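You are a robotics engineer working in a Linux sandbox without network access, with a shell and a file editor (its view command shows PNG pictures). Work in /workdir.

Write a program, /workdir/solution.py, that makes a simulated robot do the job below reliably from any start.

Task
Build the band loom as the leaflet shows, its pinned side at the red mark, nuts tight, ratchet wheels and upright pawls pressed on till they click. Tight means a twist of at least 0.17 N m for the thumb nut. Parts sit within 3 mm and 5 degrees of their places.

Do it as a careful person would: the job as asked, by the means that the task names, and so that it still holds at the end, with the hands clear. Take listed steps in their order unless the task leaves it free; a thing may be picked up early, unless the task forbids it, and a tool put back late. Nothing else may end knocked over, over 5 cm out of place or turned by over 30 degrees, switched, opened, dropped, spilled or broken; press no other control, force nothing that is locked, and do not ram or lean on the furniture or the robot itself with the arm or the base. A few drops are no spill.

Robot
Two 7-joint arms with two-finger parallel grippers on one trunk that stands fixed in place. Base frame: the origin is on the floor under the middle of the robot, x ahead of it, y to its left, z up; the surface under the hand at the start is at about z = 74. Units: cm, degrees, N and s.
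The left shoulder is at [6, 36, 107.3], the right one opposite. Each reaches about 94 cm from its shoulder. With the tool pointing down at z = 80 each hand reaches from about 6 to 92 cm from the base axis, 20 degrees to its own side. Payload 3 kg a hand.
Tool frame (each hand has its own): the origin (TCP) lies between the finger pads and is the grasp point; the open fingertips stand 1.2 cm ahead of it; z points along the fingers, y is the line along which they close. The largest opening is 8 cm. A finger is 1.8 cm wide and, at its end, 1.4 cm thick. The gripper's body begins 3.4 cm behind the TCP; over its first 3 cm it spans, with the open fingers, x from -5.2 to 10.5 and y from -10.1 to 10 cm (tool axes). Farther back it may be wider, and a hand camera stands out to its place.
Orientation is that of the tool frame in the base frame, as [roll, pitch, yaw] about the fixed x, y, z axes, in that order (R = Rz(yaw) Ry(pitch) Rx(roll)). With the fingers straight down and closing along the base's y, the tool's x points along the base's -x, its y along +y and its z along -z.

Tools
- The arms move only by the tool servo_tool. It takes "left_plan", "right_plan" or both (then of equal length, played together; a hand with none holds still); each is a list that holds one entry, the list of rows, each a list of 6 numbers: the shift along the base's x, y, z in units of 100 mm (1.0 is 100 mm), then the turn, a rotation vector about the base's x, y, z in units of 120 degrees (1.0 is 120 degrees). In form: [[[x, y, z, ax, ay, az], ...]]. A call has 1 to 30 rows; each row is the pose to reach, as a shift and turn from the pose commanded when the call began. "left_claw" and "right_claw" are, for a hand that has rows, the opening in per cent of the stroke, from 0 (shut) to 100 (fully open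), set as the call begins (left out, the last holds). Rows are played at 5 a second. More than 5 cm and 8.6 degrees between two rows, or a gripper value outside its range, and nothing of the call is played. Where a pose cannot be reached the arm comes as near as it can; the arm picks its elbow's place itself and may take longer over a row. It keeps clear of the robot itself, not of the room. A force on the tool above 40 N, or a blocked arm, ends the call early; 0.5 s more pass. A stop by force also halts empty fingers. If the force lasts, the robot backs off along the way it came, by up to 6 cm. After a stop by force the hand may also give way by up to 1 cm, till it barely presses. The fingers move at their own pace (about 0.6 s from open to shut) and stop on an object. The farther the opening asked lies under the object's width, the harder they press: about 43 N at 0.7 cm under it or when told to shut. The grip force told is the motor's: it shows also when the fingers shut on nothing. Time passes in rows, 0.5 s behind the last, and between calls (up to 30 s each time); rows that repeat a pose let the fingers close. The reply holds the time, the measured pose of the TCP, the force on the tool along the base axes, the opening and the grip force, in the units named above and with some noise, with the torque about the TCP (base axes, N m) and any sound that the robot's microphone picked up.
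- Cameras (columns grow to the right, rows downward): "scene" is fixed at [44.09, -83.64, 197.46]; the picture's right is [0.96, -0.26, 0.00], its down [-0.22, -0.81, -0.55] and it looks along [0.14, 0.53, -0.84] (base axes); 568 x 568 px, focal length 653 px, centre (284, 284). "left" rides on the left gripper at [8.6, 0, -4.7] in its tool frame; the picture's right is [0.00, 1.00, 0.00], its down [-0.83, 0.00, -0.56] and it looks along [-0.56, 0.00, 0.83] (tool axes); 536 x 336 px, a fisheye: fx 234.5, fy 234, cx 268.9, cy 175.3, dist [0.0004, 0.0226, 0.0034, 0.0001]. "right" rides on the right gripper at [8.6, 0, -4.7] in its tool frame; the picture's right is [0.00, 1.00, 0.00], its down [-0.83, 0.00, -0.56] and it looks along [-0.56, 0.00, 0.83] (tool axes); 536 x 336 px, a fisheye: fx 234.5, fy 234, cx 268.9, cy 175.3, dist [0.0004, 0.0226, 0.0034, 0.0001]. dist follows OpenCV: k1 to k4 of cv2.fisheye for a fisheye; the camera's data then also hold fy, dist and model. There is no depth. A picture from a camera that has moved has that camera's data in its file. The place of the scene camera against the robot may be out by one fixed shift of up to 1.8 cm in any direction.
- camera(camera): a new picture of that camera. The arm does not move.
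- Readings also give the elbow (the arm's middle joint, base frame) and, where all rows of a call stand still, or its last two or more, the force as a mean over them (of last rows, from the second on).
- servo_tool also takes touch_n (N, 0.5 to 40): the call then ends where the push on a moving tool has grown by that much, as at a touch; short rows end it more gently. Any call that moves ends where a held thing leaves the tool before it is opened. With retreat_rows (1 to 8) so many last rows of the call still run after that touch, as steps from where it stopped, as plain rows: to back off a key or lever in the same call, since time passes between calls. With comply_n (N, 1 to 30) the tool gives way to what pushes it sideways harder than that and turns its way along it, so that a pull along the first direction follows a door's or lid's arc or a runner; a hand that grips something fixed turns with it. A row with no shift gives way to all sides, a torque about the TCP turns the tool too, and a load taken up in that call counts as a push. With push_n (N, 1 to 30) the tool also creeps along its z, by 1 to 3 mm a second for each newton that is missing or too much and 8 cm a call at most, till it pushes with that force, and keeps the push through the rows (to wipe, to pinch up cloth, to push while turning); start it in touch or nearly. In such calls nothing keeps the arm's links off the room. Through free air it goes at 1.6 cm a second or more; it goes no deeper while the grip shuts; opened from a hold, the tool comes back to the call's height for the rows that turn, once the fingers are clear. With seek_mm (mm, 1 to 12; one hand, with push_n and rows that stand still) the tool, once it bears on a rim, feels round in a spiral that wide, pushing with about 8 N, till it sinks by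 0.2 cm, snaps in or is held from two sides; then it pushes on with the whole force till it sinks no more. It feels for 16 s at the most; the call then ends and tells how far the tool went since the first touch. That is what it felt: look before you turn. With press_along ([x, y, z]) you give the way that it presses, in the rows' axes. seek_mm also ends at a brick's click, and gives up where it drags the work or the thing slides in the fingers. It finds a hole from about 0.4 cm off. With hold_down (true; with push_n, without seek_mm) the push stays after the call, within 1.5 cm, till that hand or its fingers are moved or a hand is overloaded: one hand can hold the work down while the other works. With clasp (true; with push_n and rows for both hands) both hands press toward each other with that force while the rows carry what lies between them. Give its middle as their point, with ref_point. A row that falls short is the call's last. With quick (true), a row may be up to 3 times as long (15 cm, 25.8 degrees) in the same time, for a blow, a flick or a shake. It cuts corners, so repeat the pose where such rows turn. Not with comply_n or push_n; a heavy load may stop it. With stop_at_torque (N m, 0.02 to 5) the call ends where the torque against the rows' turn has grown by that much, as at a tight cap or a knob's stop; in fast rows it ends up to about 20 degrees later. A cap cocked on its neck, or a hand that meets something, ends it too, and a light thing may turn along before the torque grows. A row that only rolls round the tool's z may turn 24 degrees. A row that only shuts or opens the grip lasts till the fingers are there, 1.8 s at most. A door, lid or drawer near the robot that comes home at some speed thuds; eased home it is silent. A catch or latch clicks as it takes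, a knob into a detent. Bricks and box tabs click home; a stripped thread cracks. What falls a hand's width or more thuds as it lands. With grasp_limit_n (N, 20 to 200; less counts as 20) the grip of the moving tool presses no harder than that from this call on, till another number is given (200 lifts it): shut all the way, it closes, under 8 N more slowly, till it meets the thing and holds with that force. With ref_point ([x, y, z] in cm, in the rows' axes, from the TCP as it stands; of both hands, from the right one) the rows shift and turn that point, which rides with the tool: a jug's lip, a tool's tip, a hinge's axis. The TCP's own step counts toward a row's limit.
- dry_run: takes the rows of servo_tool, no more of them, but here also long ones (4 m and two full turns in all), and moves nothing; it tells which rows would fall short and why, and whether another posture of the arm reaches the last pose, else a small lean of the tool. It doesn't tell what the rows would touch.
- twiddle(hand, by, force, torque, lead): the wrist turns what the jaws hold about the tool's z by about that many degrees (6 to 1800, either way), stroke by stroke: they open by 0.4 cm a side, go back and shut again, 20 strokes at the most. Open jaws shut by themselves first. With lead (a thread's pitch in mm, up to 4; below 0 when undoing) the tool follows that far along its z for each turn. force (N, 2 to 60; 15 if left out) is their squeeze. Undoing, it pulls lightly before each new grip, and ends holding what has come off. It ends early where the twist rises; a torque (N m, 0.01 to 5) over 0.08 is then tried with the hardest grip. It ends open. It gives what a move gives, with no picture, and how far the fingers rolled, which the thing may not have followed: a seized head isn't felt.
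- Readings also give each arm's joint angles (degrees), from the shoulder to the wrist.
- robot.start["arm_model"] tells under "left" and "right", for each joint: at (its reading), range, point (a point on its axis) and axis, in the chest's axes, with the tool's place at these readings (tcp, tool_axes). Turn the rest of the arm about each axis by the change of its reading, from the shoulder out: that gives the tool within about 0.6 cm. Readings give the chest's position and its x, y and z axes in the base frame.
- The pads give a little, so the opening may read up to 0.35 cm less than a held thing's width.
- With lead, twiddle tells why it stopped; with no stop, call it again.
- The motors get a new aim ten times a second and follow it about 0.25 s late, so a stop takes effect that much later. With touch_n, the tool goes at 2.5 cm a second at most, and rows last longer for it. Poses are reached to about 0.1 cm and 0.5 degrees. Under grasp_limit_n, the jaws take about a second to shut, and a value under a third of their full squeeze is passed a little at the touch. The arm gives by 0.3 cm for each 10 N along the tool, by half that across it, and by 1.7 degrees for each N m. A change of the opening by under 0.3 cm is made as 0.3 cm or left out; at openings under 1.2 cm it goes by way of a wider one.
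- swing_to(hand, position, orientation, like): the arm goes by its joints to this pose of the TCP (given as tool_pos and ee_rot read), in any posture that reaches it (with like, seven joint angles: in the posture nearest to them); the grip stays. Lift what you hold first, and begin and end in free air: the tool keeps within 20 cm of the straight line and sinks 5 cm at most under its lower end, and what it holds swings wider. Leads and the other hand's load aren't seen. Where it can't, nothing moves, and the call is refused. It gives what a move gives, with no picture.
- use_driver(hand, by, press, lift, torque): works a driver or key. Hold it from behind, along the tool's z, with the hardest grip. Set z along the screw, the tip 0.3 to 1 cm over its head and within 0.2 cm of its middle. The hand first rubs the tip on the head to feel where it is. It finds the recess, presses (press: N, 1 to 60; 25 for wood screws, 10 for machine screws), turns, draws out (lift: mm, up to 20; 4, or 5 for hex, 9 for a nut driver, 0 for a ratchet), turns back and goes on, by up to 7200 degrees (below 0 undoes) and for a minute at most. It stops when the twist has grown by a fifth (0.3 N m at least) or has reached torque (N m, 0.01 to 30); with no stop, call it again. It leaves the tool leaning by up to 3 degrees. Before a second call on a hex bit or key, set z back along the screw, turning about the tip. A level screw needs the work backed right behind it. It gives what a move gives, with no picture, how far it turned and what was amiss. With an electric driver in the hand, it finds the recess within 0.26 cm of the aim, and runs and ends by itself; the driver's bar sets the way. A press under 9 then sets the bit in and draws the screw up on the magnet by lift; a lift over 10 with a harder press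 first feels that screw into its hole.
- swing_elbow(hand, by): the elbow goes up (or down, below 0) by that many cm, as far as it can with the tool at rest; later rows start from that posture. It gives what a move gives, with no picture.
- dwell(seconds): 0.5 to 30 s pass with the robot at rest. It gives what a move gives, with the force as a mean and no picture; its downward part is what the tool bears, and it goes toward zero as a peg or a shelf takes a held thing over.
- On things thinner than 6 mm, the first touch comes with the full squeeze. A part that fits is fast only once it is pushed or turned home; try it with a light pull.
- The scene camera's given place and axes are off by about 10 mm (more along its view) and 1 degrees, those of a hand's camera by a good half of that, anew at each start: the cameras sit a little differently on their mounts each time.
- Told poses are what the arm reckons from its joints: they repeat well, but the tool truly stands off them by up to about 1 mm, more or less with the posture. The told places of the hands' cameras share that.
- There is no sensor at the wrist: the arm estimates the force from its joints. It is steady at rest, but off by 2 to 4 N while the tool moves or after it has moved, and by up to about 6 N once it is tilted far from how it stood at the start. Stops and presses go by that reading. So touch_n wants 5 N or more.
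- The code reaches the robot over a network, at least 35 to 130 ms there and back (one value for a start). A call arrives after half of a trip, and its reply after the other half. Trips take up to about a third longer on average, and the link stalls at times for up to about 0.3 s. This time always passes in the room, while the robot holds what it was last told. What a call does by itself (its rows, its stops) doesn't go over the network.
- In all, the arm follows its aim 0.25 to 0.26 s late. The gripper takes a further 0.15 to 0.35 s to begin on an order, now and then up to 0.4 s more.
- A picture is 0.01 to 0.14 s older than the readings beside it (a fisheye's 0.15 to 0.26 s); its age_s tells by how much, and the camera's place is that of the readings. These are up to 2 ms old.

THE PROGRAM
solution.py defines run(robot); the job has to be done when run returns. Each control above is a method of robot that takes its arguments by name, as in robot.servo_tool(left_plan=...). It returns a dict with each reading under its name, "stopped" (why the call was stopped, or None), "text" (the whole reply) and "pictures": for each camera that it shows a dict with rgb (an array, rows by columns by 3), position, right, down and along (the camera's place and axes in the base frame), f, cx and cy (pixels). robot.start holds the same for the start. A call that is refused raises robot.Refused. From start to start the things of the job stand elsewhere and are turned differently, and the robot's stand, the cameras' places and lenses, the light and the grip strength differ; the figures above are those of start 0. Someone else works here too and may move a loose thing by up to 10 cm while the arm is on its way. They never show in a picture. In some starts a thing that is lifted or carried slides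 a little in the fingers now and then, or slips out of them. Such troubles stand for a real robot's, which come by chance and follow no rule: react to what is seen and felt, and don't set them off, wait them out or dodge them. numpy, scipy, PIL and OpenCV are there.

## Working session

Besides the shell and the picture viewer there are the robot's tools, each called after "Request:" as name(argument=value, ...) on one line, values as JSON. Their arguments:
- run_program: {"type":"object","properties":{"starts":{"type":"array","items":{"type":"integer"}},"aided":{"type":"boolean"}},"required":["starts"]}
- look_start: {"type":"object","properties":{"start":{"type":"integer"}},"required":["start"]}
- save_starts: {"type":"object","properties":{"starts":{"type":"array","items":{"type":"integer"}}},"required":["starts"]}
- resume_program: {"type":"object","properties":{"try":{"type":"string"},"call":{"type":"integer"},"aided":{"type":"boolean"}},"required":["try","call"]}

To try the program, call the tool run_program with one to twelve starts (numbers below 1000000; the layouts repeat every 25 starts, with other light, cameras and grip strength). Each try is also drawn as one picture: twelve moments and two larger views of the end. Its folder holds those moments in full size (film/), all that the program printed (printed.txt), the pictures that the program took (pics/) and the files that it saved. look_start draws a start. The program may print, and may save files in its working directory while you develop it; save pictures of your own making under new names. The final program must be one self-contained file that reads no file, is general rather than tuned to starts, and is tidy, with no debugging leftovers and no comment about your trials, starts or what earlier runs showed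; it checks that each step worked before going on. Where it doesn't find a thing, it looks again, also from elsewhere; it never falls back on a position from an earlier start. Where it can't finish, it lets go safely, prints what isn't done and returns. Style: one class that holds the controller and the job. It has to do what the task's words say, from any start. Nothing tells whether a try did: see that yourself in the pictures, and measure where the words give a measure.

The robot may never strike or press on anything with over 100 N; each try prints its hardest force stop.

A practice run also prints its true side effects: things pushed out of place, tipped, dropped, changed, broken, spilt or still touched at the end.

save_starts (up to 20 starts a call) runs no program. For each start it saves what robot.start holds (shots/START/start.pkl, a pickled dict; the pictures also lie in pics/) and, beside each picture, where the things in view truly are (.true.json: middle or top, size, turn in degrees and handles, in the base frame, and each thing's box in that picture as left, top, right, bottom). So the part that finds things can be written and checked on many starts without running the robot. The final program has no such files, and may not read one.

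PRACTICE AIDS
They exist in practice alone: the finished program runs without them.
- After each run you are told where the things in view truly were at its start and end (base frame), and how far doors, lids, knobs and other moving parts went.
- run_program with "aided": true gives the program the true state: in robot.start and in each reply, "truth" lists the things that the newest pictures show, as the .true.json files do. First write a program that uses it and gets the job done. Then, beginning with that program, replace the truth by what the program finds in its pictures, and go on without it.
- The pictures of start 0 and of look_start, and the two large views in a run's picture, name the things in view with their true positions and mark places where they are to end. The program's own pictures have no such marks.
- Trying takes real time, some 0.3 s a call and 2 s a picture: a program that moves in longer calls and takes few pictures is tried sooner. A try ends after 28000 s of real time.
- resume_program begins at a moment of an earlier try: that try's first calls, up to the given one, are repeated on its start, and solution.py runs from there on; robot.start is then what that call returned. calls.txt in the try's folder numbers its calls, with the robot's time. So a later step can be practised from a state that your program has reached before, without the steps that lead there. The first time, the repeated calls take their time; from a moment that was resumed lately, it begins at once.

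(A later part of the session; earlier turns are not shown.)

```bash
cd /workdir && sed -n 420,710p src/h_builder.py
```

```text
                if any(plan.goal is goal for goal in goals):
                    return plan.take.hand, plan.goal
                self.set_down(plan.take.hand, plan.goal)
        raise RuntimeError("no %s could be taken" % parts[0].kind)

    # ------------------------------------------------------------ the building site

    def slide_base(self, path):
        """Draws the base along the first part of a path, with each hand on a stud."""
        leg, grips_ = plan_slide(path, [thing for thing in self.things if thing is not self.base])
        if not leg:
            raise RuntimeError("the base cannot be drawn to the table's edge")
        for hand in HANDS:
            self.park(hand)
        for hand in HANDS:
            self.travel(hand, self.base.pose @ grips_[hand] @ shift(z=-HOVER), 2.5)
        if not self.refit([self.look(hand) for hand in HANDS], self.base):
            return self.find_again("right", self.base)
        self.play({hand: stretch_of(hand, self.aim[hand], self.base.pose @ grips_[hand], 0.8) for hand in HANDS}, touch_n=9)
        self.set_fingers(0, *HANDS)
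        leg = slide_of(self.base.pose, leg[1]) + leg[2:]
        self.play({hand: [pose @ grips_[hand] for pose in leg] for hand in HANDS}, rest=1)
        self.base.pose = min(leg, key=lambda pose: sum(np.abs(gap(pose @ grips_[hand], self.tool(hand))).sum() for hand in HANDS))
        self.set_fingers(2.5, *HANDS)
        self.play({hand: stretch_of(hand, self.aim[hand], self.aim[hand] @ shift(z=-HOVER), 1.5) for hand in HANDS}, rest=2)
        if not self.refit([self.look(hand) for hand in HANDS], self.base):
            self.find_again("right", self.base)

    def prepare_site(self):
        """Brings the base to the table's edge, red mark to the front, where both hands can work all round it."""
        for _ in range(12):
            path = plan_site(self.base, self.things, self.table)
            if (np.abs(gap(self.base.pose, path[-1])) < (0.6, 2.5, 9, 9, 9, 2)).all():
                return
            loose = [thing for thing in self.things if thing.kind in WIDTH and thing.rack is None]
            in_way = [thing for thing in loose if min(footprint_room(self.base, pose, cloud([thing])) for pose in path) < 2.9]
            if not in_way:
                self.slide_base(path)
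                continue
            thing, ghosts = in_way[0], [new_thing("base", pose) for pose in path[::-3]]
            places = free_places(thing, self.things + ghosts, self.table, (68, 70) if thing.kind == "rail" else thing.pose[:2, 3], 4.5)
            self.set_down(*self.fetch([thing], list(islice(places, 10))))
        raise RuntimeError("the base does not come to the table's edge")

    # ------------------------------------------------------------ seating parts

    def hover(self, hand, seat):
        """Brings the held part before its seat."""
        load = self.load[hand]
        goal = self.base.pose @ seat @ shift(z=ENTRY[load.part.kind] + 1.0) @ inverse(load.held)
        if np.linalg.norm(gap(self.aim[hand], goal)[:3]) > 3:
            self.travel(hand, goal)

    def sight(self, hand, seat):
        """Brings the held part before its seat and measures where both are. From there a rail hides its studs,
        so with a rail the loom is measured from high over its middle."""
        load = self.load[hand]
        if load.part.kind == "rail":
            self.travel(hand, within_reach(hand, self.base.pose @ shift(z=20) @ inverse(load.held)))
        else:
            self.hover(hand, seat)
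        views = [self.look(hand)]
        self.refit_load(hand, views)
        self.refit_loom(views)
        if load.part.kind == "rail":
            self.hover(hand, seat)
            self.refit_load(hand, [self.look(hand)])

    def press(self, hand, way, spiral, force):
        """Feels round for a seat and pushes the held part in. Where the other hand holds the loom, both give a little."""
        holder = self.tool(OTHER[hand])
        self.play({hand: [self.aim[hand]] * 3}, seek_mm=spiral, push_n=force, press_along=way.tolist())
        given = gap(holder, self.tool(OTHER[hand]))[:3] * (1, 1, 0)
        put_at(self.group(self.base), moved(self.base.pose, given))
        self.aim[OTHER[hand]] = moved(self.aim[OTHER[hand]], given)

    def insert(self, hand, seat, clicks=False):
        """Leads the held part into its seat, feeling round for it if need be, till it is home and, if it is to, has clicked."""
        load = self.load[hand]
        part, entry = load.part, ENTRY[load.part.kind]

        def home():
            return (inverse(self.base.pose @ seat) @ part.pose)[2, 3] < (0.6 if clicks else 0.3) and (self.clicked or not clicks)

        for spiral in (3, 4, 6):
            self.sight(hand, seat)
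            goal = self.base.pose @ seat
            way, others = -goal[:3, 2], cloud([thing for thing in self.things if thing is not part])
            grip = Record(width=load.width, gape=TIGHT_GAPE)
            if load.slid and (part.kind == "rail" or hold_cost(hand, part, goal, inverse(load.held), others, grip, True) == np.inf):
                raise RuntimeError("the %s has slid in the fingers" % part.kind)
            self.line_up(hand, goal @ shift(z=entry + 0.4), way)
            start, self.clicked = self.aim[hand], False
            self.go(hand, moved(start, way * (entry + 0.55)), 0.25, touch_n=7)
            for _ in range(1 + clicks):
                if not home():
                    self.press(hand, way, spiral, 30 if clicks else 8)
            if home():
                return
            self.go(hand, moved(start, -0.6 * way), 0.5, rest=2)
        raise RuntimeError("the %s did not go home" % part.kind)

    def loose(self, kind):
        return [thing for thing in self.things if thing.kind == kind and thing.rack is not self.base]

    def leave_seated(self, hand, seat, back=HOVER):
        """Lets go of a part that is in its seat, and gives the part."""
        part = self.load[hand].part
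        part.rack, part.pose, part.astray = self.base, self.base.pose @ seat, False
        self.let_go(hand, back)
        return part

    def sits(self, views, part):
        """Whether a seated part is seen in its seat."""
        seat = inverse(self.base.pose) @ part.pose
        self.refit_loom(views)
        found = fit(views, self.things, [[part]], (0.15, 0.15, 0.15, 2, 2, 3), (0.1, 0.1, 0.1, 0.5, 0.5, 2))[0]
        off, part.pose = gap(np.eye(4), inverse(self.base.pose @ seat) @ part.pose), self.base.pose @ seat
        return found.share > 0.4 and (np.abs(off[:5]) < (0.6, 0.6, 0.6, 5, 5)).all()

    def confirm(self, hand, part):
        """Looks again from two sides at a part that was not seen in its seat. If it isn't there, it is lost."""
        self.park(OTHER[hand])
        if not any(self.sits([self.view_of(hand, part.pose[:3, 3], side, 94)], part) for side in (0, 90)):
            part.rack, part.lost = None, True
            raise RuntimeError("the %s is not in its seat" % part.kind)

    def set_in(self, kind, seat):
        hand, _ = self.fetch(self.loose(kind), [self.base.pose @ seat])
        self.insert(hand, seat)
        part = self.leave_seated(hand, seat)
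        if not self.sits([self.look(hand)], part):
            self.confirm(hand, part)

    # ------------------------------------------------------------ nuts

    def take_nut(self, seat):
        """Shuts the nearer hand on the nut that is on a stud. Gives the hand and the nut."""
        centre = (self.base.pose @ seat)[:3, 3]
        nut = min((thing for thing in self.things if thing.kind == "nut"), key=lambda thing: np.linalg.norm(thing.pose[:3, 3] - centre))
        hand = nearer_hand(centre)
        self.park(OTHER[hand])
        hold = inverse(nut.pose) @ over_nut(hand, nut, SPIN_RANGE[hand][1] - 20)
        if not self.grasp(nut, Record(hand=hand, hold=hold, width=WIDTH["nut"])):
            raise RuntimeError("a nut could not be taken to turn it")
        return hand, nut

    def nut_height(self, nut):
        return (inverse(self.base.pose) @ nut.pose)[2, 3] - RAIL_TOP

    def roll_over(self, hand, nut, spin, **options):
        """Rolls the hand over a nut till its last joint stands at an angle."""
        first = arm_of(hand, self.aim[hand]).spin
        rolls = np.linspace(first, spin, int(abs(spin - first) / 23) + 2)
        return self.play({hand: [over_nut(hand, nut, roll) for roll in rolls]}, **options)

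    def wind_back(self, hand, nut, spin):
        """Opens the fingers and rolls them round a nut."""
        self.set_fingers(WIDTH["nut"] + GAPE, hand)
        if not self.roll_over(hand, nut, spin, rest=1):
            raise RuntimeError("the hand cannot turn round a nut")

    def turn_nut(self, hand, nut, angle):
        """Turns a nut clockwise in one stroke. Tells whether no twist stopped that."""
        high = SPIN_RANGE[hand][1] - 20
        if arm_of(hand, self.aim[hand]).spin < high - 10:
            self.wind_back(hand, nut, high)
        if self.width(hand) > WIDTH["nut"] + 0.3:
            self.set_fingers(0, hand)
        if abs(self.width(hand) - WIDTH["nut"]) > 0.3:
            raise RuntimeError("the fingers missed a nut")
        free = self.roll_over(hand, nut, high - angle, stop_at_torque=0.3)
        nut.pose = nut.pose @ shift(z=-min(self.nut_height(nut), PITCH * (high - arm_of(hand, self.tool(hand)).spin) / 360))
        return free

    def run_down(self, kind, seat):
        """Runs a nut nearly down. Tightened alone, it would lever up the rail's other end."""
        hand, nut = self.take_nut(seat)
        for _ in range(16):
            angle = (self.nut_height(nut) - SNUG_NUT) / PITCH * 360
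            if angle < 60:
                return self.let_go(hand)
            self.turn_nut(hand, nut, min(angle, STROKE))
        raise RuntimeError("a nut does not run down")

    def tighten(self, kind, seat):
        """Turns a nut on till the wrist, turning slowly, feels the twist asked for."""
        hand, nut = self.take_nut(seat)
        for twist in TWISTS:
            if self.nut_height(nut) < 0.01:
                self.wind_back(hand, nut, np.mean(SPIN_RANGE[hand]))
                self.note(self.robot.twiddle(hand=hand, by=45, force=50, torque=twist))
                self.aim[hand] = self.tool(hand)
                if "torque asked" in (self.readings["stopped"] or ""):
                    return self.let_go(hand)
            if not (self.turn_nut(hand, nut, STROKE) and self.turn_nut(hand, nut, STROKE)):
                nut.pose = nut.pose @ shift(z=-self.nut_height(nut))
        raise RuntimeError("a nut does not come tight")

    # ------------------------------------------------------------ wheels and pawls

    def press_on(self, kind, seat):
        """One hand presses a part on from the front, while the other holds the loom by the rail behind it."""
        rail = max((thing for thing in self.things if thing.kind == "rail"), key=lambda thing: thing.pose[0, 3])
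        backing = plan_backing(rail, self.base.pose @ seat, self.things)
        hand, _ = self.fetch(self.loose(kind), [self.base.pose @ seat], [OTHER[holder] for holder in backing])
        holder = OTHER[hand]
        self.travel(hand, DOWN[hand])
        self.swing(hand, AHEAD[hand], AHEAD_POSTURE)
        self.hover(hand, seat)
        if not self.grasp(rail, backing[holder]):
            raise RuntimeError("the loom could not be held")
        self.insert(hand, seat, clicks=True)
        part = self.leave_seated(hand, seat, 3.0)
        self.let_go(holder)
        sits = self.sits([self.look(side) for side in HANDS], part)
        self.clear_hands()
        if not sits:
            self.confirm(hand, part)

    # ------------------------------------------------------------ the whole job

    def put_away(self, hand):
        """Leaves the held part on a free place of the table. Where it may not stand firm, it counts as lost."""
        part, hold = self.load[hand].part, inverse(self.load[hand].held)
        places = list(islice(free_places(part, self.things, self.table, self.base.pose[:2, 3] + (10, 0), 3.5), 200))
        rest = plan_rest(hand, part, hold, self.width(hand), self.things, places)
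        self.set_down(hand, rest)
        part.lost = part.kind == "heddle" or rest[2, 2] < 0.9999

    def clear_hands(self):
        """Empties the hands and takes them out of the way, from wherever they are."""
        for hand in sorted(HANDS, key=lambda side: not points_ahead(self.aim[side])):
            if points_ahead(self.aim[hand]):
                self.go(hand, self.aim[hand] @ shift(z=-2.5), 0.5)
            elif not self.load[hand] and self.aim[hand][2, 3] < 95:
                self.let_go(hand)
                self.go(hand, within_reach(hand, moved(self.aim[hand], max(0.0, 96 - self.aim[hand][2, 3]) * UP)))
        for hand in sorted(HANDS, key=lambda side: (points_ahead(self.aim[side]), bool(self.load[side]))):
            if points_ahead(self.aim[hand]):
                self.travel(hand, AHEAD[hand])
                self.swing(hand, DOWN[hand], DOWN_POSTURE)
            if self.load[hand]:
                self.put_away(hand)
            self.park(hand)
            if np.abs(self.readings[hand + "_joint angles"][:5:2]).max() > 88:
                self.succeeds(self.swing, hand, PARKING[hand], PARKED_POSTURE)

    def recover(self):
        """After a mishap: clears the hands, looks for what is lost and looks at the loom."""
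        self.clear_hands()
        for part in self.things:
            if part.lost:
                self.find_part(part)
        self.find_again("right", self.base, moved_away=False)

    def succeeds(self, action, *arguments):
        try:
            action(*arguments)
        except (RuntimeError, self.robot.Refused) as mishap:
            print("Mishap: %s." % mishap)
            return False
        return True

    def attempt(self, *task):
        """Does one task, trying again after mishaps. Tells whether it is done."""
        return self.succeeds(*task) or any(self.succeeds(self.recover) and self.succeeds(*task) for _ in range(5))

    def assemble(self, action, kind, seat):
        """Does one of the leaflet's steps. If an earlier attempt has left a part in the seat, that is only checked."""
        work = {"set in": self.set_in, "run down": self.run_down, "tighten": self.tighten, "press on": self.press_on}[action]
        seated = [thing for thing in self.group(self.base) if thing.kind == kind and np.allclose(thing.pose, self.base.pose @ seat, atol=0.01)]
        if seated and action in ("set in", "press on"):
            self.confirm(nearer_hand(seated[0].pose[:3, 3]), seated[0])
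        else:
            work(kind, seat)

    def build(self):
        left = list(STEPS)
        if self.succeeds(self.survey) and self.attempt(self.prepare_site):
            while left and self.attempt(self.assemble, *left[0]):
                left.pop(0)
        if not self.succeeds(self.clear_hands):
            self.succeeds(self.clear_hands)
        print("Not done: %s." % ", ".join("%s %s" % step[:2] for step in left) if left else "The loom is built.")


def run(robot):
    LoomBuilder(robot).build()
```

```bash
cd /workdir && cat src/g_plan.py
```

```text
# ---------------------------------------------------------------- planning grips and paths

FACING = turn(x=90)
# A nut slides on till this far over the rail, and is first run down to this height; the pitch of its thread.
THREAD, SNUG_NUT, PITCH = 0.62, 0.1, 0.1
# The leaflet's steps: what is done, to which kind of part, and that part's seat in the loom's frame.
STEPS = ([("set in", "pinned", lying(0, -ROW, 0, SLAB)), ("set in", "plain", lying(0, ROW, 180, SLAB))]
         + [("set in", "board", shift(u, 0, SLAB)) for u in (BOARD_U, -BOARD_U)] + [("set in", "heddle", shift(0, 0, SLAB))]
         + [("set in", "roller", shift(u, 0, ROLLER_W)) for u in (-ROLLER_U, ROLLER_U)]
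         + [("set in", "warp", shift(-BEAM_U, 0, BEAM_W)), ("set in", "cloth", shift(BEAM_U, 0, BEAM_W))]
         + [("set in", "rail", shift(0, v, PANEL_TOP)) for v in (ROW, -ROW)]
         + [(action, "nut", shift(u, v, RAIL_TOP + THREAD)) for u, v in STUDS for action in ("set in", "run down")]
         + [("tighten", "nut", shift(u, v, RAIL_TOP)) for u, v in STUDS + STUDS[::2]]
         + [("press on", "wheel", shift(u, -5.55, BEAM_W) @ FACING) for u in (-BEAM_U, BEAM_U)]
         + [("press on", "pawl", shift(u, -5.5, PIN_W) @ FACING @ turn(z=90)) for u in (-PIN_U, PIN_U)])
# For each kind: its width in the fingers, how far it goes into its seat, and its height when on the table.
WIDTH = {"pinned": 1.5, "plain": 1.5, "board": 0.8, "heddle": 0.6, "roller": 1.4, "warp": 3.8, "cloth": 3.0,
         "rail": 1.5, "nut": 2.4, "wheel": 2.4, "pawl": 1.8}
ENTRY = {"pinned": 1.4, "plain": 1.4, "board": 8.5, "heddle": 8.5, "roller": 0.95, "warp": 1.3, "cloth": 1.3,
         "rail": 2.5, "nut": 0.7, "wheel": 1.4, "pawl": 1.1}
REST = {"pinned": 1.4, "plain": 1.4, "board": 0.0, "heddle": 0.0, "roller": 0.7, "warp": 1.9, "cloth": 1.5,
        "rail": 0.0, "nut": 0.0, "wheel": 0.0, "pawl": 0.0}
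# The blocks by which a fallen part can be pinched: middle, half sizes and the axes along which the fingers may close.
PANEL_BLOCKS = [((0, 0, 4.25), (13.5, 0.75, 4.25), (1,))] + [((u, 0, -0.7), (2, 0.75, 0.7), (0,)) for u in (-8, 8)]
BLOCKS = {"pinned": PANEL_BLOCKS, "plain": PANEL_BLOCKS, "board": [((0, 0, 2.5), (0.4, 4.45, 2.5), (0, 2))],
          "heddle": [((0, 0, 4.15), (0.3, 4.45, 4.15), (0,)), ((0, 0, 11.2), (0.3, 3.85, 2.9), (0, 1))],
          "roller": [((0, 0, 0), (0.7, 3.9, 0.7), (0,))], "warp": [((0, 0, 0), (1.9, 3, 1.9), (0,))],
          "cloth": [((0, 0, 0), (1.5, 3, 1.5), (0,))], "rail": [((0, 0, 0.6), (13.5, 0.75, 0.6), (1, 2))],
          "nut": [((0, 0, 0.6), (1.2, 1.2, 0.6), (1, 2))], "pawl": [((0, 0, 0.6), (0.9, 0.9, 0.6), (1, 2))],
          "wheel": [((0, 0, 1.55), (1.18, 1.18, 0.75), (1,)), ((0, 0, 0.4), (1.2, 2.35, 0.4), (1,))]}
# How much wider than a part the fingers open as a rule, and in a tight spot; their widest opening.
GAPE, TIGHT_GAPE, OPEN = 1.1, 0.7, 8.0
FOREARM_SHAPE = make_shape([block(5.0, (-6, 13), 5.0, "arm", 1), block((-30, 0), (-6, 13), 4.5, "arm")], plain=(0, 1))


def fingertip_depth(lean):
    return 1.2 * np.cos(np.radians(lean)) + 0.9 * abs(np.sin(np.radians(lean)))


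def usual_grips(kind):
    """The ways to hold a kind that stands upright, each as a cost and the tool's pose in the kind's frame."""
    def over(point, yaws, leans, cost=0.0, floor=None):
        for yaw, lean in product(yaws, leans):
            height = point[2] if floor is None else floor + fingertip_depth(lean)
            yield cost + abs(lean) / 10, pointing_down((point[0], point[1], height), yaw, lean)

    if kind in ("pinned", "plain"):
        options = [over((u, 0, 7.3), (0, 180), (0, 7, 14, -7, -14, -25, -35), abs(u) / 2) for u in (0, 2, -2, 6.8, -6.8)]
    elif kind == "board":
        options = [over((0, 0, 4.9), (90, -90), (0, 8, -8)), over((0, -4.2, 4.6), (-90,), (-35, -45)),
                   over((0, -4.2, 4.6), (90,), (33, 40))]
    elif kind == "heddle":
        options = [over((0, 0, 14.3), (90, -90), (0, 8, 16, 24, -12, -24, -36))]
    elif kind in ROLLING:
        options = [over((0, v, max(0.3, 1.45 - REST[kind])), (90, -90), (0, 10, -10, -20, -30), abs(v) / 2) for v in (0, 1.2, -1.2)]
    elif kind == "rail":
        options = [over((u, 0, 0), (0, 180), (0, 8, -10, -20), abs(u) / 8, 0.3) for u in (0, 3, -3, 6.5, -6.5)]
    elif kind == "nut":
        options = [over((0, 0, 0), (0,), (0, 10, 20, -15, -30), 0, 0.25)]
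    elif kind == "wheel":
        options = [over((0, 0, 0), (0,), (0, 10, 18, -15, -25), 0, 0.95), over((0.9, 0, 0), (0,), (-26, -30, -33, -36, -40), 1, 1.2)]
    else:
        options = [over((-0.5, 0, 0), (180, 0), (0, 10, 18, -15, -30), 0, 0.3)]
    return [option for group in options for option in group]


def pinches(kind):
    """Ways to hold a kind that lies anyhow, from every side of its blocks: cost, the tool's pose and the width."""
    for middle, half, axes in BLOCKS[kind]:
        for closing, facing, side in product(axes, range(3), (1, -1)):
            if facing == closing:
                continue
            face, span = shift(*middle), half[3 - closing - facing]
            face[:3, 1:3] = np.eye(3)[:, [closing, facing]] * (1, side)
            face[:3, 0] = np.cross(face[:3, 1], face[:3, 2])
            floor = max(0.2 - half[facing], half[facing] - 2.8)
            offsets = np.linspace(0.7 - span, span - 0.7, 3 + 2 * int(span / 4)) if span > 1.3 else (0.0,)
            for offset, yaw, lean in product(offsets, (0, 180), (0, 14, -14, 27, -27, 42, -42)):
                back = (fingertip_depth(lean) - 0.5) / np.cos(np.radians(lean))
                hold = face @ pointing_down((offset, 0, floor + 0.5), yaw, lean) @ shift(z=-back)
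                yield 4 + abs(lean) / 10 + np.linalg.norm(hold[:3, 3] - SHAPES[kind].centre) / 3, hold, 2 * half[closing]


@lru_cache
def grips(kind):
    """All ways to hold a kind."""
    return ([Record(cost=cost, hold=hold, width=WIDTH[kind], gape=GAPE, usual=True) for cost, hold in usual_grips(kind)]
            + [Record(cost=cost, hold=hold, width=width, gape=TIGHT_GAPE, usual=False) for cost, hold, width in pinches(kind)])


@lru_cache
def likenesses(kind):
    """The turns after which a kind is as it was, each with a cost, the cheapest first."""
    rolls = (0, 12, -12, 22, -22, 32, -32, 42, -42) if kind in ROLLING else (0,)
    return [(abs(roll) / 20, turn(z=yaw) @ turn(y=roll)) for roll in rolls for yaw in np.arange(0, 360, PERIOD.get(kind, 360))]


def cloud(things):
    return np.vstack([carry(thing.pose, thing.shape.skin) for thing in things])


def room(shape, pose, points):
    """The distance from a shape to the nearest of some points, up to 3."""
    local = pose[:3, :3].T @ points.T - (pose[:3, 3] @ pose[:3, :3])[:, None]
    near = ((local > shape.low[:, None] - 3) & (local < shape.high[:, None] + 3)).all(0)
    return depth_in(shape, local[:, near].T).min(initial=3.0)


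def hand_room(hand, tool, width, points):
    """The distance from a gripper and its forearm to the table and to some points. While the gripper points
    ahead, the arm is high up or before the table's edge."""
    shape, arm = hand_shape(round(width, 1)), arm_of(hand, tool)
    if points_ahead(tool):
        return room(shape, tool, points)
    frame, side = shift(*(SHOULDER[hand] + arm.way * arm.length)), unit(np.cross(arm.forearm, tool[:3, 2]))
    frame[:3, :3] = np.array([arm.forearm, side, np.cross(arm.forearm, side)]).T
    return min(room(FOREARM_SHAPE, frame, points), room(shape, tool, points), carry(tool, shape.skin)[:, 2].min() - TABLE)


def hold_cost(hand, part, pose, hold, points, grip, taken=False):
    """The cost of a hold on a part that is at a pose, or inf. The open hand has to come and go along its
    fingers, the shut one along the part's way in: from the front into a level seat, else from above."""
    tool, seated = pose @ hold, pose is not part.pose and pose[2, 3] > TABLE + 5
    level = seated and abs(pose[2, 2]) < 0.5
    if level and (tool[2, 0] < 0.9 or tool[2, 2] > 0.14):
        return np.inf
    if not level and (tool[2, 2] > -0.55 or not reaches(hand, tool, 0.5 * (pose[2, 3] > TABLE + 0.1))):
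        return np.inf
    if seated and part.kind == "nut" and tool[2, 2] > -0.999 and not taken:
        return np.inf
    both, clear = points if taken else np.vstack([points, carry(pose, part.shape.skin)]), 3.0
    for way, opening, obstacles in ((-tool[:3, 2], min(grip.width + grip.gape, OPEN), both), (pose[:3, 2] if level else UP, grip.width, points)):
        for back in (0.0, 1.0, 2.5, 4.0):
            clear = min(clear, hand_room(hand, moved(tool, way * back), opening, obstacles) + 0.15 * min(back, 1))
            if clear < 0.12:
                return np.inf
    if level:
        return 10 * abs(tool[2, 1])
    arm = arm_of(hand, tool)
    missed = sum(side == hand and (np.abs(gap(miss, tool)) < (3,) * 3 + (20,) * 3).all() for side, miss in part.misses)
    return (max(0.0, arm.length - STRETCH + 3) ** 2 / 4 + max(0.0, 1 - clear) + abs(arm.spin - np.mean(SPIN_RANGE[hand])) / 400
            + 3 * missed ** 2)


def choices_for(kind, hands=HANDS, usual=True):
    """Pairs of a hand and the number of a grip: the usual grips, or all."""
    return [(hand, number) for hand in hands for number, grip in enumerate(grips(kind)) if grip.usual or not usual]


def holds(part, pose, points, choices):
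    """For each choice of hand and grip that works on a part at a pose: its cost and the tool's pose in the part's frame."""
    found = {}
    for hand, number in choices:
        grip, best = grips(part.kind)[number], np.inf
        for cost, likeness in likenesses(part.kind):
            if cost < best:
                cost += hold_cost(hand, part, pose, likeness @ grip.hold, points, grip)
                if cost < best:
                    best = cost
                    found[hand, number] = Record(hand=hand, cost=cost + grip.cost / 2, hold=likeness @ grip.hold, width=grip.width)
    return found


def cheapest(taking, leaving, goal):
    """The best carry that is among both sets of holds, or None."""
    shared = [Record(take=taking[key], leave=leaving[key], goal=goal, cost=taking[key].cost + leaving[key].cost, first=None)
              for key in leaving if key in taking]
    return min(shared, key=lambda plan: plan.cost, default=None)


def by_rest(part, points, taking, wanted, rests):
    """The best carry to one of the first rests where the part can be taken anew in one of the wanted ways, or None."""
    upright = [key for key, take in taking.items() if take.hold[2, 2] < -0.55]
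    upright, relays = sorted(upright, key=lambda key: (not grips(part.kind)[key[1]].usual, taking[key].cost))[:60], []
    for rest in rests if upright else ():
        onward = [hold.cost for hold in holds(part, rest, points, wanted).values()]
        plan = onward and cheapest(taking, holds(part, rest, points, upright), rest)
        if plan:
            plan.cost += min(onward) + 10
            relays.append(plan)
        if len(relays) == 4:
            break
    return min(relays, key=lambda plan: plan.cost, default=None)


def meeting(part, pair, points):
    """The pose in the air in which two hands, each leaning in from its own side, can both hold a part; or None."""
    left, right = (pair[hand] for hand in HANDS)
    down = unit(left[:3, 2] + right[:3, 2])
    across = left[:3, 3] - right[:3, 3] - 20 * (left[:3, 2] - right[:3, 2])
    across = unit(across - (across @ down) * down)
    frame = shift(*(left[:3, 3] + right[:3, 3]) / 2)
    frame[:3, :3] = np.array([np.cross(down, across), across, -down]).T
    for height, yaw in product(range(96, 114, 4), (0, 20, -20)):
        pose = lying(60, 0, yaw, height) @ inverse(frame)
        if room(part.shape, pose, points) > 2.9 and all(
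                reaches(hand, pose @ hold, 2, 25) and hand_room(hand, pose @ hold, OPEN, points) > 2.9 for hand, hold in pair.items()):
            return pose
    return None


def by_passing(part, points, taking, leaving, goal):
    """The best carry in which one hand takes the part and the other takes it over in the air, or None."""
    def apart(first, second):
        clear = 1.0
        for mover, still in ((first, second), (second, first)):
            obstacles = carry(still.hold, hand_shape(round(still.width, 1)).skin)
            for back in (0.0, 2.0, 5.0):
                clear = min(clear, room(hand_shape(round(min(mover.width + GAPE, OPEN), 1)), mover.hold @ shift(z=-back), obstacles))
                if clear < 0.25:
                    return clear
        return clear

    pairs = []
    for first, leave, (cost, likeness) in product(taking.values(), leaving.values(), likenesses(part.kind)):
        if first.hand != leave.hand:
            take = Record(hand=leave.hand, hold=likeness @ leave.hold, width=leave.width)
            between = first.hold[:3, 3] - take.hold[:3, 3] - 8 * (first.hold[:3, 2] - take.hold[:3, 2])
            if between @ between > 8 ** 2:
                pairs.append((first.cost + leave.cost + cost + 40 / np.sqrt(between @ between), first, take, leave))
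    best = None
    for cost, first, take, leave in sorted(pairs, key=lambda pair: pair[0]):
        if best and cost > best.cost:
            break
        clear = apart(first, take)
        if clear >= 0.25 and (best is None or cost + 4 * (1 - clear) < best.cost):
            air = meeting(part, {first.hand: first.hold, take.hand: take.hold}, points)
            if air is not None:
                best = Record(take=take, leave=leave, goal=goal, cost=cost + 4 * (1 - clear),
                              first=Record(take=first, leave=first, goal=air))
    return best


def plan_carry(part, goals, things, rests=(), hands=HANDS):
    """The next carry that brings a part toward the first of some goals that can be had, or None. If no single grip
    serves at both ends, the part is taken anew from a rest on the table, or passed from hand to hand. Rails and boards
    always go to a rest after that, since their place in the fingers is hard to see; the heddle does not stand alone."""
    points, leaving = cloud([thing for thing in things if thing is not part]), {}
    taking = holds(part, part.pose, points, choices_for(part.kind))
    for place in goals:
        found = holds(part, place, points, choices_for(part.kind, hands))
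        plan = cheapest(taking, found, place)
        if plan:
            return plan
        if found and not leaving:
            goal, leaving = place, found
    if not leaving:
        return None
    rests, serving = list(rests) * (part.kind != "heddle"), sorted(leaving, key=lambda choice: leaving[choice].cost)[:6]
    plan = by_rest(part, points, taking, serving, rests)
    if plan:
        return plan
    taking = holds(part, part.pose, points, choices_for(part.kind, usual=False))
    plan = by_rest(part, points, taking, serving, rests)
    if not plan and part.kind not in ("rail", "board"):
        plan = by_passing(part, points, taking, leaving, goal)
    for rest in islice((rest for rest in rests if holds(part, rest, points, serving)), 0, 12, 3):
        plan = plan or by_passing(part, points, taking, holds(part, rest, points, choices_for(part.kind, usual=False)), rest)
    plan = plan or cheapest(taking, holds(part, goal, points, [choice for choice in taking if choice[0] in hands]), goal)
    if plan:
        plan.cost += 20
    return plan


def plan_rest(hand, part, hold, width, things, places):
    """Where to leave a held part: standing at one of some places where it can be taken anew, or else as it hangs."""
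    points, grip = cloud([thing for thing in things if thing is not part]), Record(width=width, gape=TIGHT_GAPE)
    for place, (_, likeness) in product(places, likenesses(part.kind)):
        if (hold_cost(hand, part, place @ likeness, hold, points, grip, True) < 2.5
                and any(anew.cost < 2.5 for anew in holds(part, place, points, choices_for(part.kind)).values())):
            return place @ likeness
    for place, yaw in product(places, range(0, 360, 45)):
        pose = turn(z=yaw) @ part.pose
        pose = moved(pose, np.append((place[:3, 3] - carry(pose, part.shape.centre))[:2], TABLE - carry(pose, part.shape.skin)[:, 2].min()))
        if hold_cost(hand, part, pose, hold, points, grip, True) < 2.5 and room(part.shape, pose, points) > 2:
            return pose
    raise RuntimeError("there is no place to leave the %s" % part.kind)


def plan_drag(part, things, table):
    """A hand, the pose in which its shut fingers bear on a part's top, and the way to draw the part clear; or None."""
    points, own = cloud([thing for thing in things if thing is not part]), carry(part.pose, inner_points(part.shape)[0])
    others, top = cKDTree(points), own[own[:, 2] > own[:, 2].max() - 0.2]

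    def freedom(way):
        on_table = min(cv2.pointPolygonTest(table.outline, tuple(point[:2] + way[:2]), True) for point in own[::7]) > 1
        blocked = min(others.query(own + share * way)[0].min() for share in (0.25, 0.5, 0.75)) < 0.9 * min(0.6, others.query(own)[0].min())
        return (on_table and not blocked) * np.minimum(others.query(own + way)[0], 9).mean()

    ways = sorted((5 * turn(z=angle)[:3, 0] for angle in range(0, 360, 30)), key=freedom, reverse=True)
    spots = top[np.argsort(np.linalg.norm(top - top.mean(0), axis=1))[::max(1, len(top) // 5)]]
    for way, spot, lean, hand, yaw in product(ways[:3], spots, (0, -20, 20, -35), HANDS, range(0, 360, 30)):
        tool = pointing_down(spot + UP * (0.2 + fingertip_depth(lean)), yaw, lean)
        if freedom(way) and all(reaches(hand, pose, 1) and hand_room(hand, pose, 0.0, points) > 0.3
                                for pose in (moved(tool, step) for step in (0 * way, way / 2, way, 3 * UP))):
            return hand, tool, way
    return None


def plan_backing(rail, goal, things):
    """For each hand that can hold the rail right behind a goal, its hold."""
    points, found = cloud([thing for thing in things if thing is not rail]), {}
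    u = np.copysign(6.5, (inverse(rail.pose) @ goal)[0, 3])
    for hand in HANDS:
        tries = [pointing_down((u, 0, 1.55), yaw, lean) for yaw in (0, 180) for lean in (0, 8, -8)]
        costs = [hold_cost(hand, rail, rail.pose, hold, points, grips("rail")[0]) + 50 * (1 + hold[2, 2]) for hold in tries]
        if min(costs) < np.inf:
            found[hand] = Record(hand=hand, hold=tries[np.argmin(costs)], width=WIDTH["rail"])
    return found


def over_nut(hand, nut, roll):
    """The tool's pose for turning a nut, with the fingertips clear of the rail."""
    return pointing_down((*nut.pose[:2, 3], TABLE + RAIL_TOP + 1.65), bearing(hand, nut.pose[:2, 3]) + roll)


def free_places(part, things, table, near, clear=2.2):
    """Poses in which a part can rest on the table, well clear of the things, the nearest to a point first."""
    others = cKDTree(np.vstack([cloud([thing for thing in things if thing is not part])[:, :2], table.clutter]))
    spots = level_grid((45, 86, -75, 75), TABLE + REST[part.kind], 3.0).reshape(-1, 3)
    for x, y, z in sorted(spots, key=lambda spot: np.linalg.norm(spot[:2] - near)):
        for yaw in np.arange(0, PERIOD.get(part.kind, 360), 45 if part.kind == "board" else 90):
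            pose = lying(x, y, yaw, z)
            corners = carry(pose, [(a[0], b[1], 0) for a in (part.shape.low, part.shape.high) for b in (part.shape.low, part.shape.high)])
            if (min(cv2.pointPolygonTest(table.outline, tuple(corner[:2]), True) for corner in corners) > 2.0
                    and others.query(carry(pose, part.shape.skin)[:, :2], distance_upper_bound=6)[0].min() > clear):
                yield pose


def clear_above(hand, tool, width, things):
    """A pose drawn within reach and raised till the hand is clear of the things."""
    points, tool = cloud(things), within_reach(hand, tool)
    while tool[2, 3] < 105 and hand_room(hand, tool, width, points) < 1.5:
        tool = within_reach(hand, moved(tool, UP))
    return tool


def route(hand, start, goal, width, things, load=None):
    """Poses that lead a hand and its load from start to goal, over the things at the lowest safe level.
    The last stretch down is slow."""
    points = cloud([thing for thing in things if thing is not load])
    held = load and inverse(start) @ load.pose

    def safe(tool):
        return hand_room(hand, tool, width, points) > 1.3 and (
            load is None or min(room(load.shape, tool @ held, points), carry(tool @ held, load.shape.skin)[:, 2].min() - TABLE + 0.5) > 1.5)

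    for level in np.arange(min(start[2, 3], goal[2, 3], 110), 112, 2.0):
        first, last = (within_reach(hand, moved(pose, UP * max(0.0, level - pose[2, 3]))) for pose in (start, goal))
        if all(safe(within_reach(hand, tool)) for tool in [first] + stretch_of(hand, first, last, 1.5, 6.0)):
            break
    pace, near = 3.5 if load else 4.5, within_reach(hand, moved(goal, UP * np.clip(last[2, 3] - goal[2, 3], 0, 4)))
    path = stretch_of(hand, start, first, pace) + [first] if first[2, 3] > start[2, 3] + 0.1 else []
    path += [within_reach(hand, tool) for tool in stretch_of(hand, first, last, pace)] + [last]
    descent = stretch_of(hand, last, near, 2.5) + stretch_of(hand, near, goal, 1.0)
    if min(hand_room(hand, tool, width, points) for tool in descent) < -0.2:
        raise RuntimeError("the %s hand has no room where it is to go" % hand)
    return path + descent


def footprint_room(base, pose, points):
    return room(base.shape, pose, points * (1, 1, 0) + (0, 0, TABLE + 1))


def slide_of(start, end):
    """Poses in which the base slides over the table from start to end."""
    step = gap(start, end)
    count = int(max(1, np.ceil(np.linalg.norm(step[:3]) + abs(step[5]) / 4)))
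    return [moved(start, step * share) for share in np.arange(count + 1) / count]


def plan_site(base, things, table):
    """The path of the base to the table's edge, between the racks. It turns its red mark to the front on the
    way, at a place where its feet stay on the table."""
    racks, y = cloud([thing for thing in things if thing.kind in RACKED]), base.pose[1, 3]
    edge = max(min(x for x in np.arange(40, 70, 0.25) if cv2.pointPolygonTest(table.outline, (x, y + side), False) >= 0)
               for side in (-16, 16))
    askew = np.radians(min(abs(wrap(heading(base.pose) + 90)), 68))
    pivot = edge + 7.3 * np.cos(askew) + 16 * np.sin(askew)
    paths = []
    for aside in sorted(np.arange(-6.0, 6.5), key=lambda aside: abs(y + aside)):
        marks = [base.pose, lying(pivot, y + aside, heading(base.pose)), lying(pivot, y + aside, -90), lying(edge + 7.3, y + aside, -90)]
        paths.append([base.pose] + [pose for start, end in zip(marks, marks[1:]) for pose in slide_of(start, end)[1:]])
    return max(paths, key=lambda path: min(2.0, *(footprint_room(base, pose, racks) for pose in path[::-2])))


def plan_slide(path, things):
    """The longest first part of a path along which two hands can lead the base by its studs, and their holds."""
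    points, found = cloud(things), {hand: [] for hand in HANDS}
    marks = sorted({*range(0, len(path), 3), len(path) - 1})
    for hand, (u, v), lean, yaw in product(HANDS, STUDS, (0, 15, 30), range(0, 360, 30)):
        hold, tools = pointing_down((u, v, STUD_TOP - 2.0), yaw, lean), []
        for tool in (path[mark] @ hold for mark in marks):
            if not reaches(hand, tool, 1.0) or hand_room(hand, tool, 2.5, points) < 1 or tools and abs(arm_of(hand, tool).spin - arm_of(hand, tools[-1]).spin) > 90:
                break
            tools.append(tool)
        if tools:
            cost = lean + max(arm.length + abs(arm.spin) / 20 for arm in (arm_of(hand, tool) for tool in tools))
            found[hand].append(Record(cost=cost, u=u, hold=hold, y=np.array([tool[1, 3] for tool in tools])))
    options = [(0, 0.0, None)]
    for left, right in product(found["left"], found["right"]):
        count = min(len(left.y), len(right.y))
        count = int(np.cumprod(left.y[:count] > right.y[:count] - 3).sum())
        if left.u != right.u and count > 1:
            options.append((marks[count - 1] + 1, -left.cost - right.cost, {"left": left.hold, "right": right.hold}))
    length, _, pair = max(options, key=lambda option: option[:2])
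    return path[:length], pair
```

```bash
cd /workdir && cat src/f_arms.py t9.py; cat dev_tail.py
```

```text
# ---------------------------------------------------------------- arms

SHOULDER = {"left": np.array([6.0, 36.0, 107.3]), "right": np.array([6.0, -36.0, 107.3])}
SPIN_RANGE = {"left": (-209.0, 119.0), "right": (-119.0, 209.0)}
UPPER_ARM, FOREARM, STRETCH = 32.66, 39.27, 71.6


def arm_of(hand, tool):
    """The arm that holds a tool pose with its elbow up: the way from the shoulder to the wrist and its length,
    the forearm's axis, and how far the last joint is turned from where the camera faces the forearm."""
    along = tool[:3, 2]
    flange = forearm = tool[:3, 3] - 20.7 * along - SHOULDER[hand]
    for _ in range(2):
        out = unit(forearm - (forearm @ along) * along)
        centre = flange - 8.8 * out
        length = np.sqrt(centre @ centre)
        way = centre / length
        dip = np.arccos(min(1.0, (FOREARM ** 2 + length ** 2 - UPPER_ARM ** 2) / (2 * FOREARM * length))) + np.radians(12)
        dip = min(dip, 0.65 * np.arccos(way @ along))
        forearm = way * np.cos(dip) - unit(UP - way[2] * way) * np.sin(dip)
    middle = sum(SPIN_RANGE[hand]) / 2
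    return Record(way=way, length=length, forearm=forearm,
                  spin=middle + wrap(np.degrees(np.arctan2(-out @ tool[:3, 1], -out @ tool[:3, 0])) - middle))


def bearing(hand, point):
    """The heading from the shoulder to a point."""
    return np.degrees(np.arctan2(point[1] - SHOULDER[hand][1], point[0] - SHOULDER[hand][0]))


def nearer_hand(point):
    return "left" if point[1] > 0 else "right"


def points_ahead(tool):
    return tool[0, 2] > 0.88


def reaches(hand, tool, spare=0.0, spare_spin=8.0):
    arm, (low, high) = arm_of(hand, tool), SPIN_RANGE[hand]
    return arm.length < STRETCH - spare and low + spare_spin < arm.spin < high - spare_spin


def within_reach(hand, tool):
    """The pose drawn in toward the shoulder as far as the arm's length demands."""
    for _ in range(3):
        arm = arm_of(hand, tool)
        if arm.length > STRETCH - 0.3:
            tool = moved(tool, -unit(arm.way * (1, 1, 0)) * (arm.length - STRETCH + 0.3))
    return tool


def stretch_of(hand, start, end, pace=4.5, twist=7.5):
    """Poses from start to end in even steps. A long turn goes the way round that the last joint allows."""
    def rolled(roll, count):
        step = gap(start, end @ turn(z=-roll))
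        return [moved(start, step * share) @ turn(z=roll * share) for share in np.arange(1, count + 1) / count]

    def strain(roll):
        spins = [arm_of(hand, tool).spin for tool in [start] + rolled(roll, 12)]
        return np.abs(np.diff(spins)).max()

    roll = 0.0
    if not points_ahead(start) and not points_ahead(end) and np.linalg.norm(gap(start, end)[3:]) > 20:
        quaternion = Rotation.from_matrix(start[:3, :3].T @ end[:3, :3]).as_quat()
        short = wrap(2 * np.degrees(np.arctan2(quaternion[2], quaternion[3])))
        roll = min((short, short - np.copysign(360, short)), key=lambda roll: max(strain(roll), 100))
    step = gap(start, end @ turn(z=-roll))
    return rolled(roll, int(max(1, np.ceil(np.linalg.norm(step[:3]) / pace), np.ceil(np.hypot(np.linalg.norm(step[3:]), roll) / twist))))
from wd import *
def own(views,things,t):
    p=t.pose.copy(); f=fit(views,things,[[t]],(1e-3,)*6)[0]; t.pose=p; return round(f.share,2),round(f.support)
for run in RUNS+['032_start38']:
    m=pics(run); out=[]
    if not m: continue
    L=open('runs/%s/log.txt'%run).read()
    for k,kind in ((0,'pinned'),(2,'board'),(4,'heddle'),(5,'roller'),(7,'warp')):
        seg=L[L.index('== %02d'%k):]; q=re.search(r'pick %s (\w+) at \[(.*?)\].*\n\s+#(\d+) best'%kind,seg)
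        b=state(run+'/ck_%02d.pkl'%k); at=np.array(eval(q.group(2))); c=int(q.group(3))
        t=min(b.loose(kind),key=lambda t:np.linalg.norm(t.pose[:2,3]-at[:2])); v=view_from(b,m[max(x for x in m if x<=c)],WIDTH[kind]+1.1)
        b.refit([v],t); s=own([v],b.things,t); col=colour_share([v],b.things,t)[0]
        t.pose=t.pose@(shift(y=-1.8) if kind=='pinned' else shift(x=1.8)); out.append('%s %s c%.2f (off %s c%.2f)'%(kind[:3],s[0],col,own([v],b.things,t)[0],colour_share([v],b.things,t)[0]))
    print(run[-2:],' | '.join(out))


# ======== development harness
import pickle, time, os, traceback
DEV = Record(calls=0, t0=time.process_time(), n=0, saved=-1, quiet=False)
CONFIG = __CONFIG__
say = print
LOG = open('log.txt', 'w', buffering=1)


def print(*a):
    say(*a, file=LOG)
    if str(a[0]).startswith(('Mishap', 'Not done', 'The loom')):
        say('#%d' % DEV.calls, a[0][:110])
        if a[0].startswith('Mishap') and CONFIG.get('strict') and 'slipped' not in a[0]:
            raise SystemExit


class Counting:
    def __init__(self, robot):
        self._r, self.start, self.Refused = robot, robot.start, robot.Refused

    def __getattr__(self, name):
        def call(**k):
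            DEV.calls += 1
            r = getattr(self._r, name)(**k)
            opts = {a: b for a, b in k.items() if not a.endswith('_plan')}
            if name not in ('camera', 'dwell') and (CONFIG.get('verbose') and opts or r.get('stopped') or name != 'servo_tool'):
                hs = [h for h in HANDS if h + '_plan' in k or k.get('hand') == h]
                print('   #%d %s %s stop=%s %s' % (DEV.calls, name, opts, (r.get('stopped') or '-')[:CONFIG.get('text') and 400 or 70], ' '.join(
                    '%s p%s F%s w%.2f' % (h[0], r.get(h + '_tool_pos'), r.get(h + '_force'), r.get(h + '_width', 0)) for h in hs)))
            if name not in ('camera', 'dwell'):
                extra = [l for l in r.get('text', '').split('\n') if l.strip() and not l.strip().startswith(('left', 'right', 't:', 'chest'))]
                if extra and (CONFIG.get('text') or name != 'servo_tool' or 'push_n' in k or any(w in ' '.join(extra).lower() for w in ('sound', 'click', 'snap', 'heard', 'thud', 'short', 'crack'))):
                    print('   #%d TEXT %s' % (DEV.calls, ' | '.join(extra)[:500]))
            return r
        return call


def rnd(a, n=2):
    return np.round(np.asarray(a, float), n).tolist()


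def draw(view, things, which, name):
    im = cv2.resize(np.ascontiguousarray(view.rgb[:, :, ::-1]), None, fx=2, fy=2, interpolation=cv2.INTER_CUBIC)
    for w in which:
        t = trace(view, things, w, w.pose)
        if t is not None:
            f, c = nearest_edge(t.change, np.zeros(len(t.weight)), 2.0)
            for p, ff, cc in zip(t.pixels, f, c):
                cv2.circle(im, tuple(np.rint(((p + .5) * 2 - .5) * 16).astype(int)), 10, (0, 255, 0) if abs(ff) < .8 and cc > .3 else (255, 0, 255), -1, cv2.LINE_AA, 4)
    cv2.imwrite(name, im)


_fit, _colour_share, _best_fit, _fit_fallen = fit, colour_share, best_fit, fit_fallen


def name_of(g):
    return getattr(g[0], 'kind', None) or '(%s)' % g[1].kind


def slim(views):
    return [Record(**{k: x for k, x in v.__dict__.items() if k not in ('image', 'shades', 'tints')},
                   shades=[Record(pose=s.pose, shape=s.shape) for s in v.shades]) for v in views]


def fit(views, things, groups, spread, rough=None, mounts=()):
    before = [g[0].pose.copy() for g in groups]
    if len(views) < 5 and CONFIG.get('save') and DEV.saved != DEV.calls:
        DEV.saved = DEV.calls
        pickle.dump((slim(views), things, groups, spread, rough), open('fit_%03d_%d.pkl' % (DEV.calls, DEV.n), 'wb'))
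    out = _fit(views, things, groups, spread, rough, mounts)
    if len(views) < 5 and not DEV.quiet:
        for g, b, o in zip(groups, before, out):
            print('   #%d fit%d %s share %.2f n%.0f step %s' % (DEV.calls, DEV.n, name_of(g), o.share, o.support, rnd(gap(np.eye(4), inverse(b) @ g[0].pose))))
        if CONFIG.get('save'):
            for i, v in enumerate(views):
                draw(v, things, [t for g in groups for t in g if t.shape is not NO_SHAPE], 'fit_%03d_%d_%d.jpg' % (DEV.calls, DEV.n, i))
        DEV.n += 1
    return out


def best_fit(views, things, group, starts, spread, rough):
    DEV.quiet, before = True, group[0].pose.copy()
    o = _best_fit(views, things, group, starts, spread, rough)
    DEV.quiet, g = False, group
    print('   #%d best%d of %d %s share %.2f n%.0f step %s' % (DEV.calls, DEV.n, len(starts), name_of(g), o.share, o.support, rnd(gap(np.eye(4), inverse(before) @ g[0].pose))))
    if CONFIG.get('save') and len(views) < 5:
        for i, v in enumerate(views):
            draw(v, things, [t for t in g if t.shape is not NO_SHAPE], 'fit_%03d_%d_%d.jpg' % (DEV.calls, DEV.n, i))
    DEV.n += 1
    return o


def pose_text(pose):
    return '%s rpy %s' % (rnd(pose[:3, 3]), rnd(Rotation.from_matrix(pose[:3, :3]).as_euler('xyz', degrees=True), 1))


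def fit_fallen(views, things, part):
    pickle.dump((slim(views), things, part), open('fallen_%03d.pkl' % DEV.calls, 'wb'))
    DEV.quiet, before = True, part.pose.copy()
    share = _fit_fallen(views, things, part)
    DEV.quiet = False
    print('   #%d fallen %s share %.2f from %s to %s' % (DEV.calls, part.kind, share, pose_text(before), pose_text(part.pose)))
    for i, v in enumerate(views[-3:]):
        draw(v, things, [part], 'fallen_%03d_%d.jpg' % (DEV.calls, i))
    return share


def colour_share(views, things, thing):
    out = _colour_share(views, things, thing)
    if not DEV.quiet:
        print('   #%d colour %s %.2f n%d' % (DEV.calls, thing.kind, *out))
    return out


class Dev(LoomBuilder):
    def save(self, tag):
        state = {k: v for k, v in self.__dict__.items() if k != 'robot'}
        state['readings'] = {k: v for k, v in self.readings.items() if k != 'pictures'}
        pickle.dump((state, DEV.calls), open('ck_%s.pkl' % tag, 'wb'))
        print('== %s: call %d t=%.0f cpu=%.0f' % (tag, DEV.calls, self.readings['t'], time.process_time() - DEV.t0))
        if CONFIG.get('until') == tag:
            raise SystemExit

    def survey(self):
        if not self.things:
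            super().survey()

    def prepare_site(self):
        if not hasattr(self, 'sited'):
            self.save('site')
            super().prepare_site()
            self.sited = 0

    def assemble(self, action, kind, seat):
        k = [i for i, s in enumerate(STEPS) if s[2] is seat][0]
        if k >= self.sited:
            self.save('%02d' % k)
            print('   step', action, kind)
            super().assemble(action, kind, seat)
            self.sited = k + 1

    def find_again(self, hand, thing, **k):
        old = thing.pose.copy()
        print('   FIND AGAIN', thing.kind)
        super().find_again(hand, thing, **k)
        print('   found %s moved %s' % (thing.kind, rnd(gap(old, thing.pose), 1)))

    def find_part(self, part):
        print('   FIND PART', part.kind, pose_text(part.pose))
        super().find_part(part)

    def take_over(self, part, plan):
        print('   TAKE OVER', part.kind, pose_text(plan.first.goal))
        super().take_over(part, plan)

    def drag(self, part):
        print('   DRAG', part.kind)
        super().drag(part)

    def recover(self):
        self.save('rec%d' % DEV.calls)
        super().recover()

    def lose(self, hand):
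        load = self.load[hand]
        print('   LOST %s at %s from %s' % (load.part.kind, rnd(load.part.pose[:3, 3], 1), rnd(load.origin[:3, 3], 1)))
        super().lose(hand)

    def sits(self, views, part):
        ok = super().sits(views, part)
        print('   #%d sits %s %s' % (DEV.calls, part.kind, ok))
        return ok

    def refit_load(self, hand, views):
        old = self.load[hand].held
        super().refit_load(hand, views)
        step = gap(np.eye(4), self.load[hand].held @ inverse(old))
        print('   #%d held %s %s%s' % (DEV.calls, self.load[hand].part.kind, rnd(step), ' SLID' if self.load[hand].slid else ''))

    def pick(self, part, plan):
        t = part.pose @ plan.take.hold
        print('   pick %s %s at %s z%s w%.1f cost %.1f -> %s' % (part.kind, plan.take.hand, rnd(t[:3, 3], 1), rnd(t[:3, 2]), plan.take.width, plan.take.cost, rnd(plan.goal[:3, 3], 1)))
        return super().pick(part, plan)

    def close_on(self, part, take):
        ok = super().close_on(part, take)
        print('   #%d closed %s w%.2f grip %.0f q%s' % (DEV.calls, ok, self.width(take.hand), self.readings[take.hand + '_grasp_force'], [int(q) for q in self.readings[take.hand + '_joint angles']]))
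        return ok

    def leave_seated(self, hand, seat, *a):
        p = self.load[hand].part
        print('   seated %s off %s' % (p.kind, rnd(gap(np.eye(4), inverse(self.base.pose @ seat) @ p.pose))))
        return super().leave_seated(hand, seat, *a)

    def line_up(self, hand, goal, way):
        n = DEV.calls
        super().line_up(hand, goal, way)
        print('   #%d lined up in %d: miss %s' % (DEV.calls, DEV.calls - n, rnd(gap(self.load[hand].part.pose, goal), 3)))


def run(robot):
    robot = Counting(robot)
    if CONFIG.get('from'):
        b = Dev.__new__(Dev)
        state, DEV.calls = pickle.load(open('/workdir/runs/' + CONFIG['from'], 'rb'))
        b.__dict__.update(state)
        b.robot = robot
        if 'sited' in CONFIG:
            b.sited = int(CONFIG['sited'])
        if not hasattr(b.table, 'outline'):
            b.table = Record(outline=b.table, clutter=np.zeros((0, 2)))
        for t in b.things:
            t.shape = SHAPES[t.kind]
            t.lost, t.astray = getattr(t, 'lost', False), getattr(t, 'astray', False)
            t.misses = getattr(t, 'misses', [])
        for ld in b.load.values():
            if ld and not hasattr(ld, 'width'):
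                ld.width = WIDTH[ld.part.kind] - .1
        b.clicked = False
    else:
        b = Dev(robot)
    try:
        if CONFIG.get('script'):
            exec(open('/workdir/' + CONFIG['script']).read(), globals() | {'b': b})
        else:
            b.build()
        b.save('end')
    except SystemExit:
        pass
    except Exception:
        print('FAILED')
        traceback.print_exc(limit=-6, file=LOG)
        say('FAILED', getattr(b, 'sited', None), traceback.format_exc().strip().split('\n')[-1][:200])
        b.save('fail')
```

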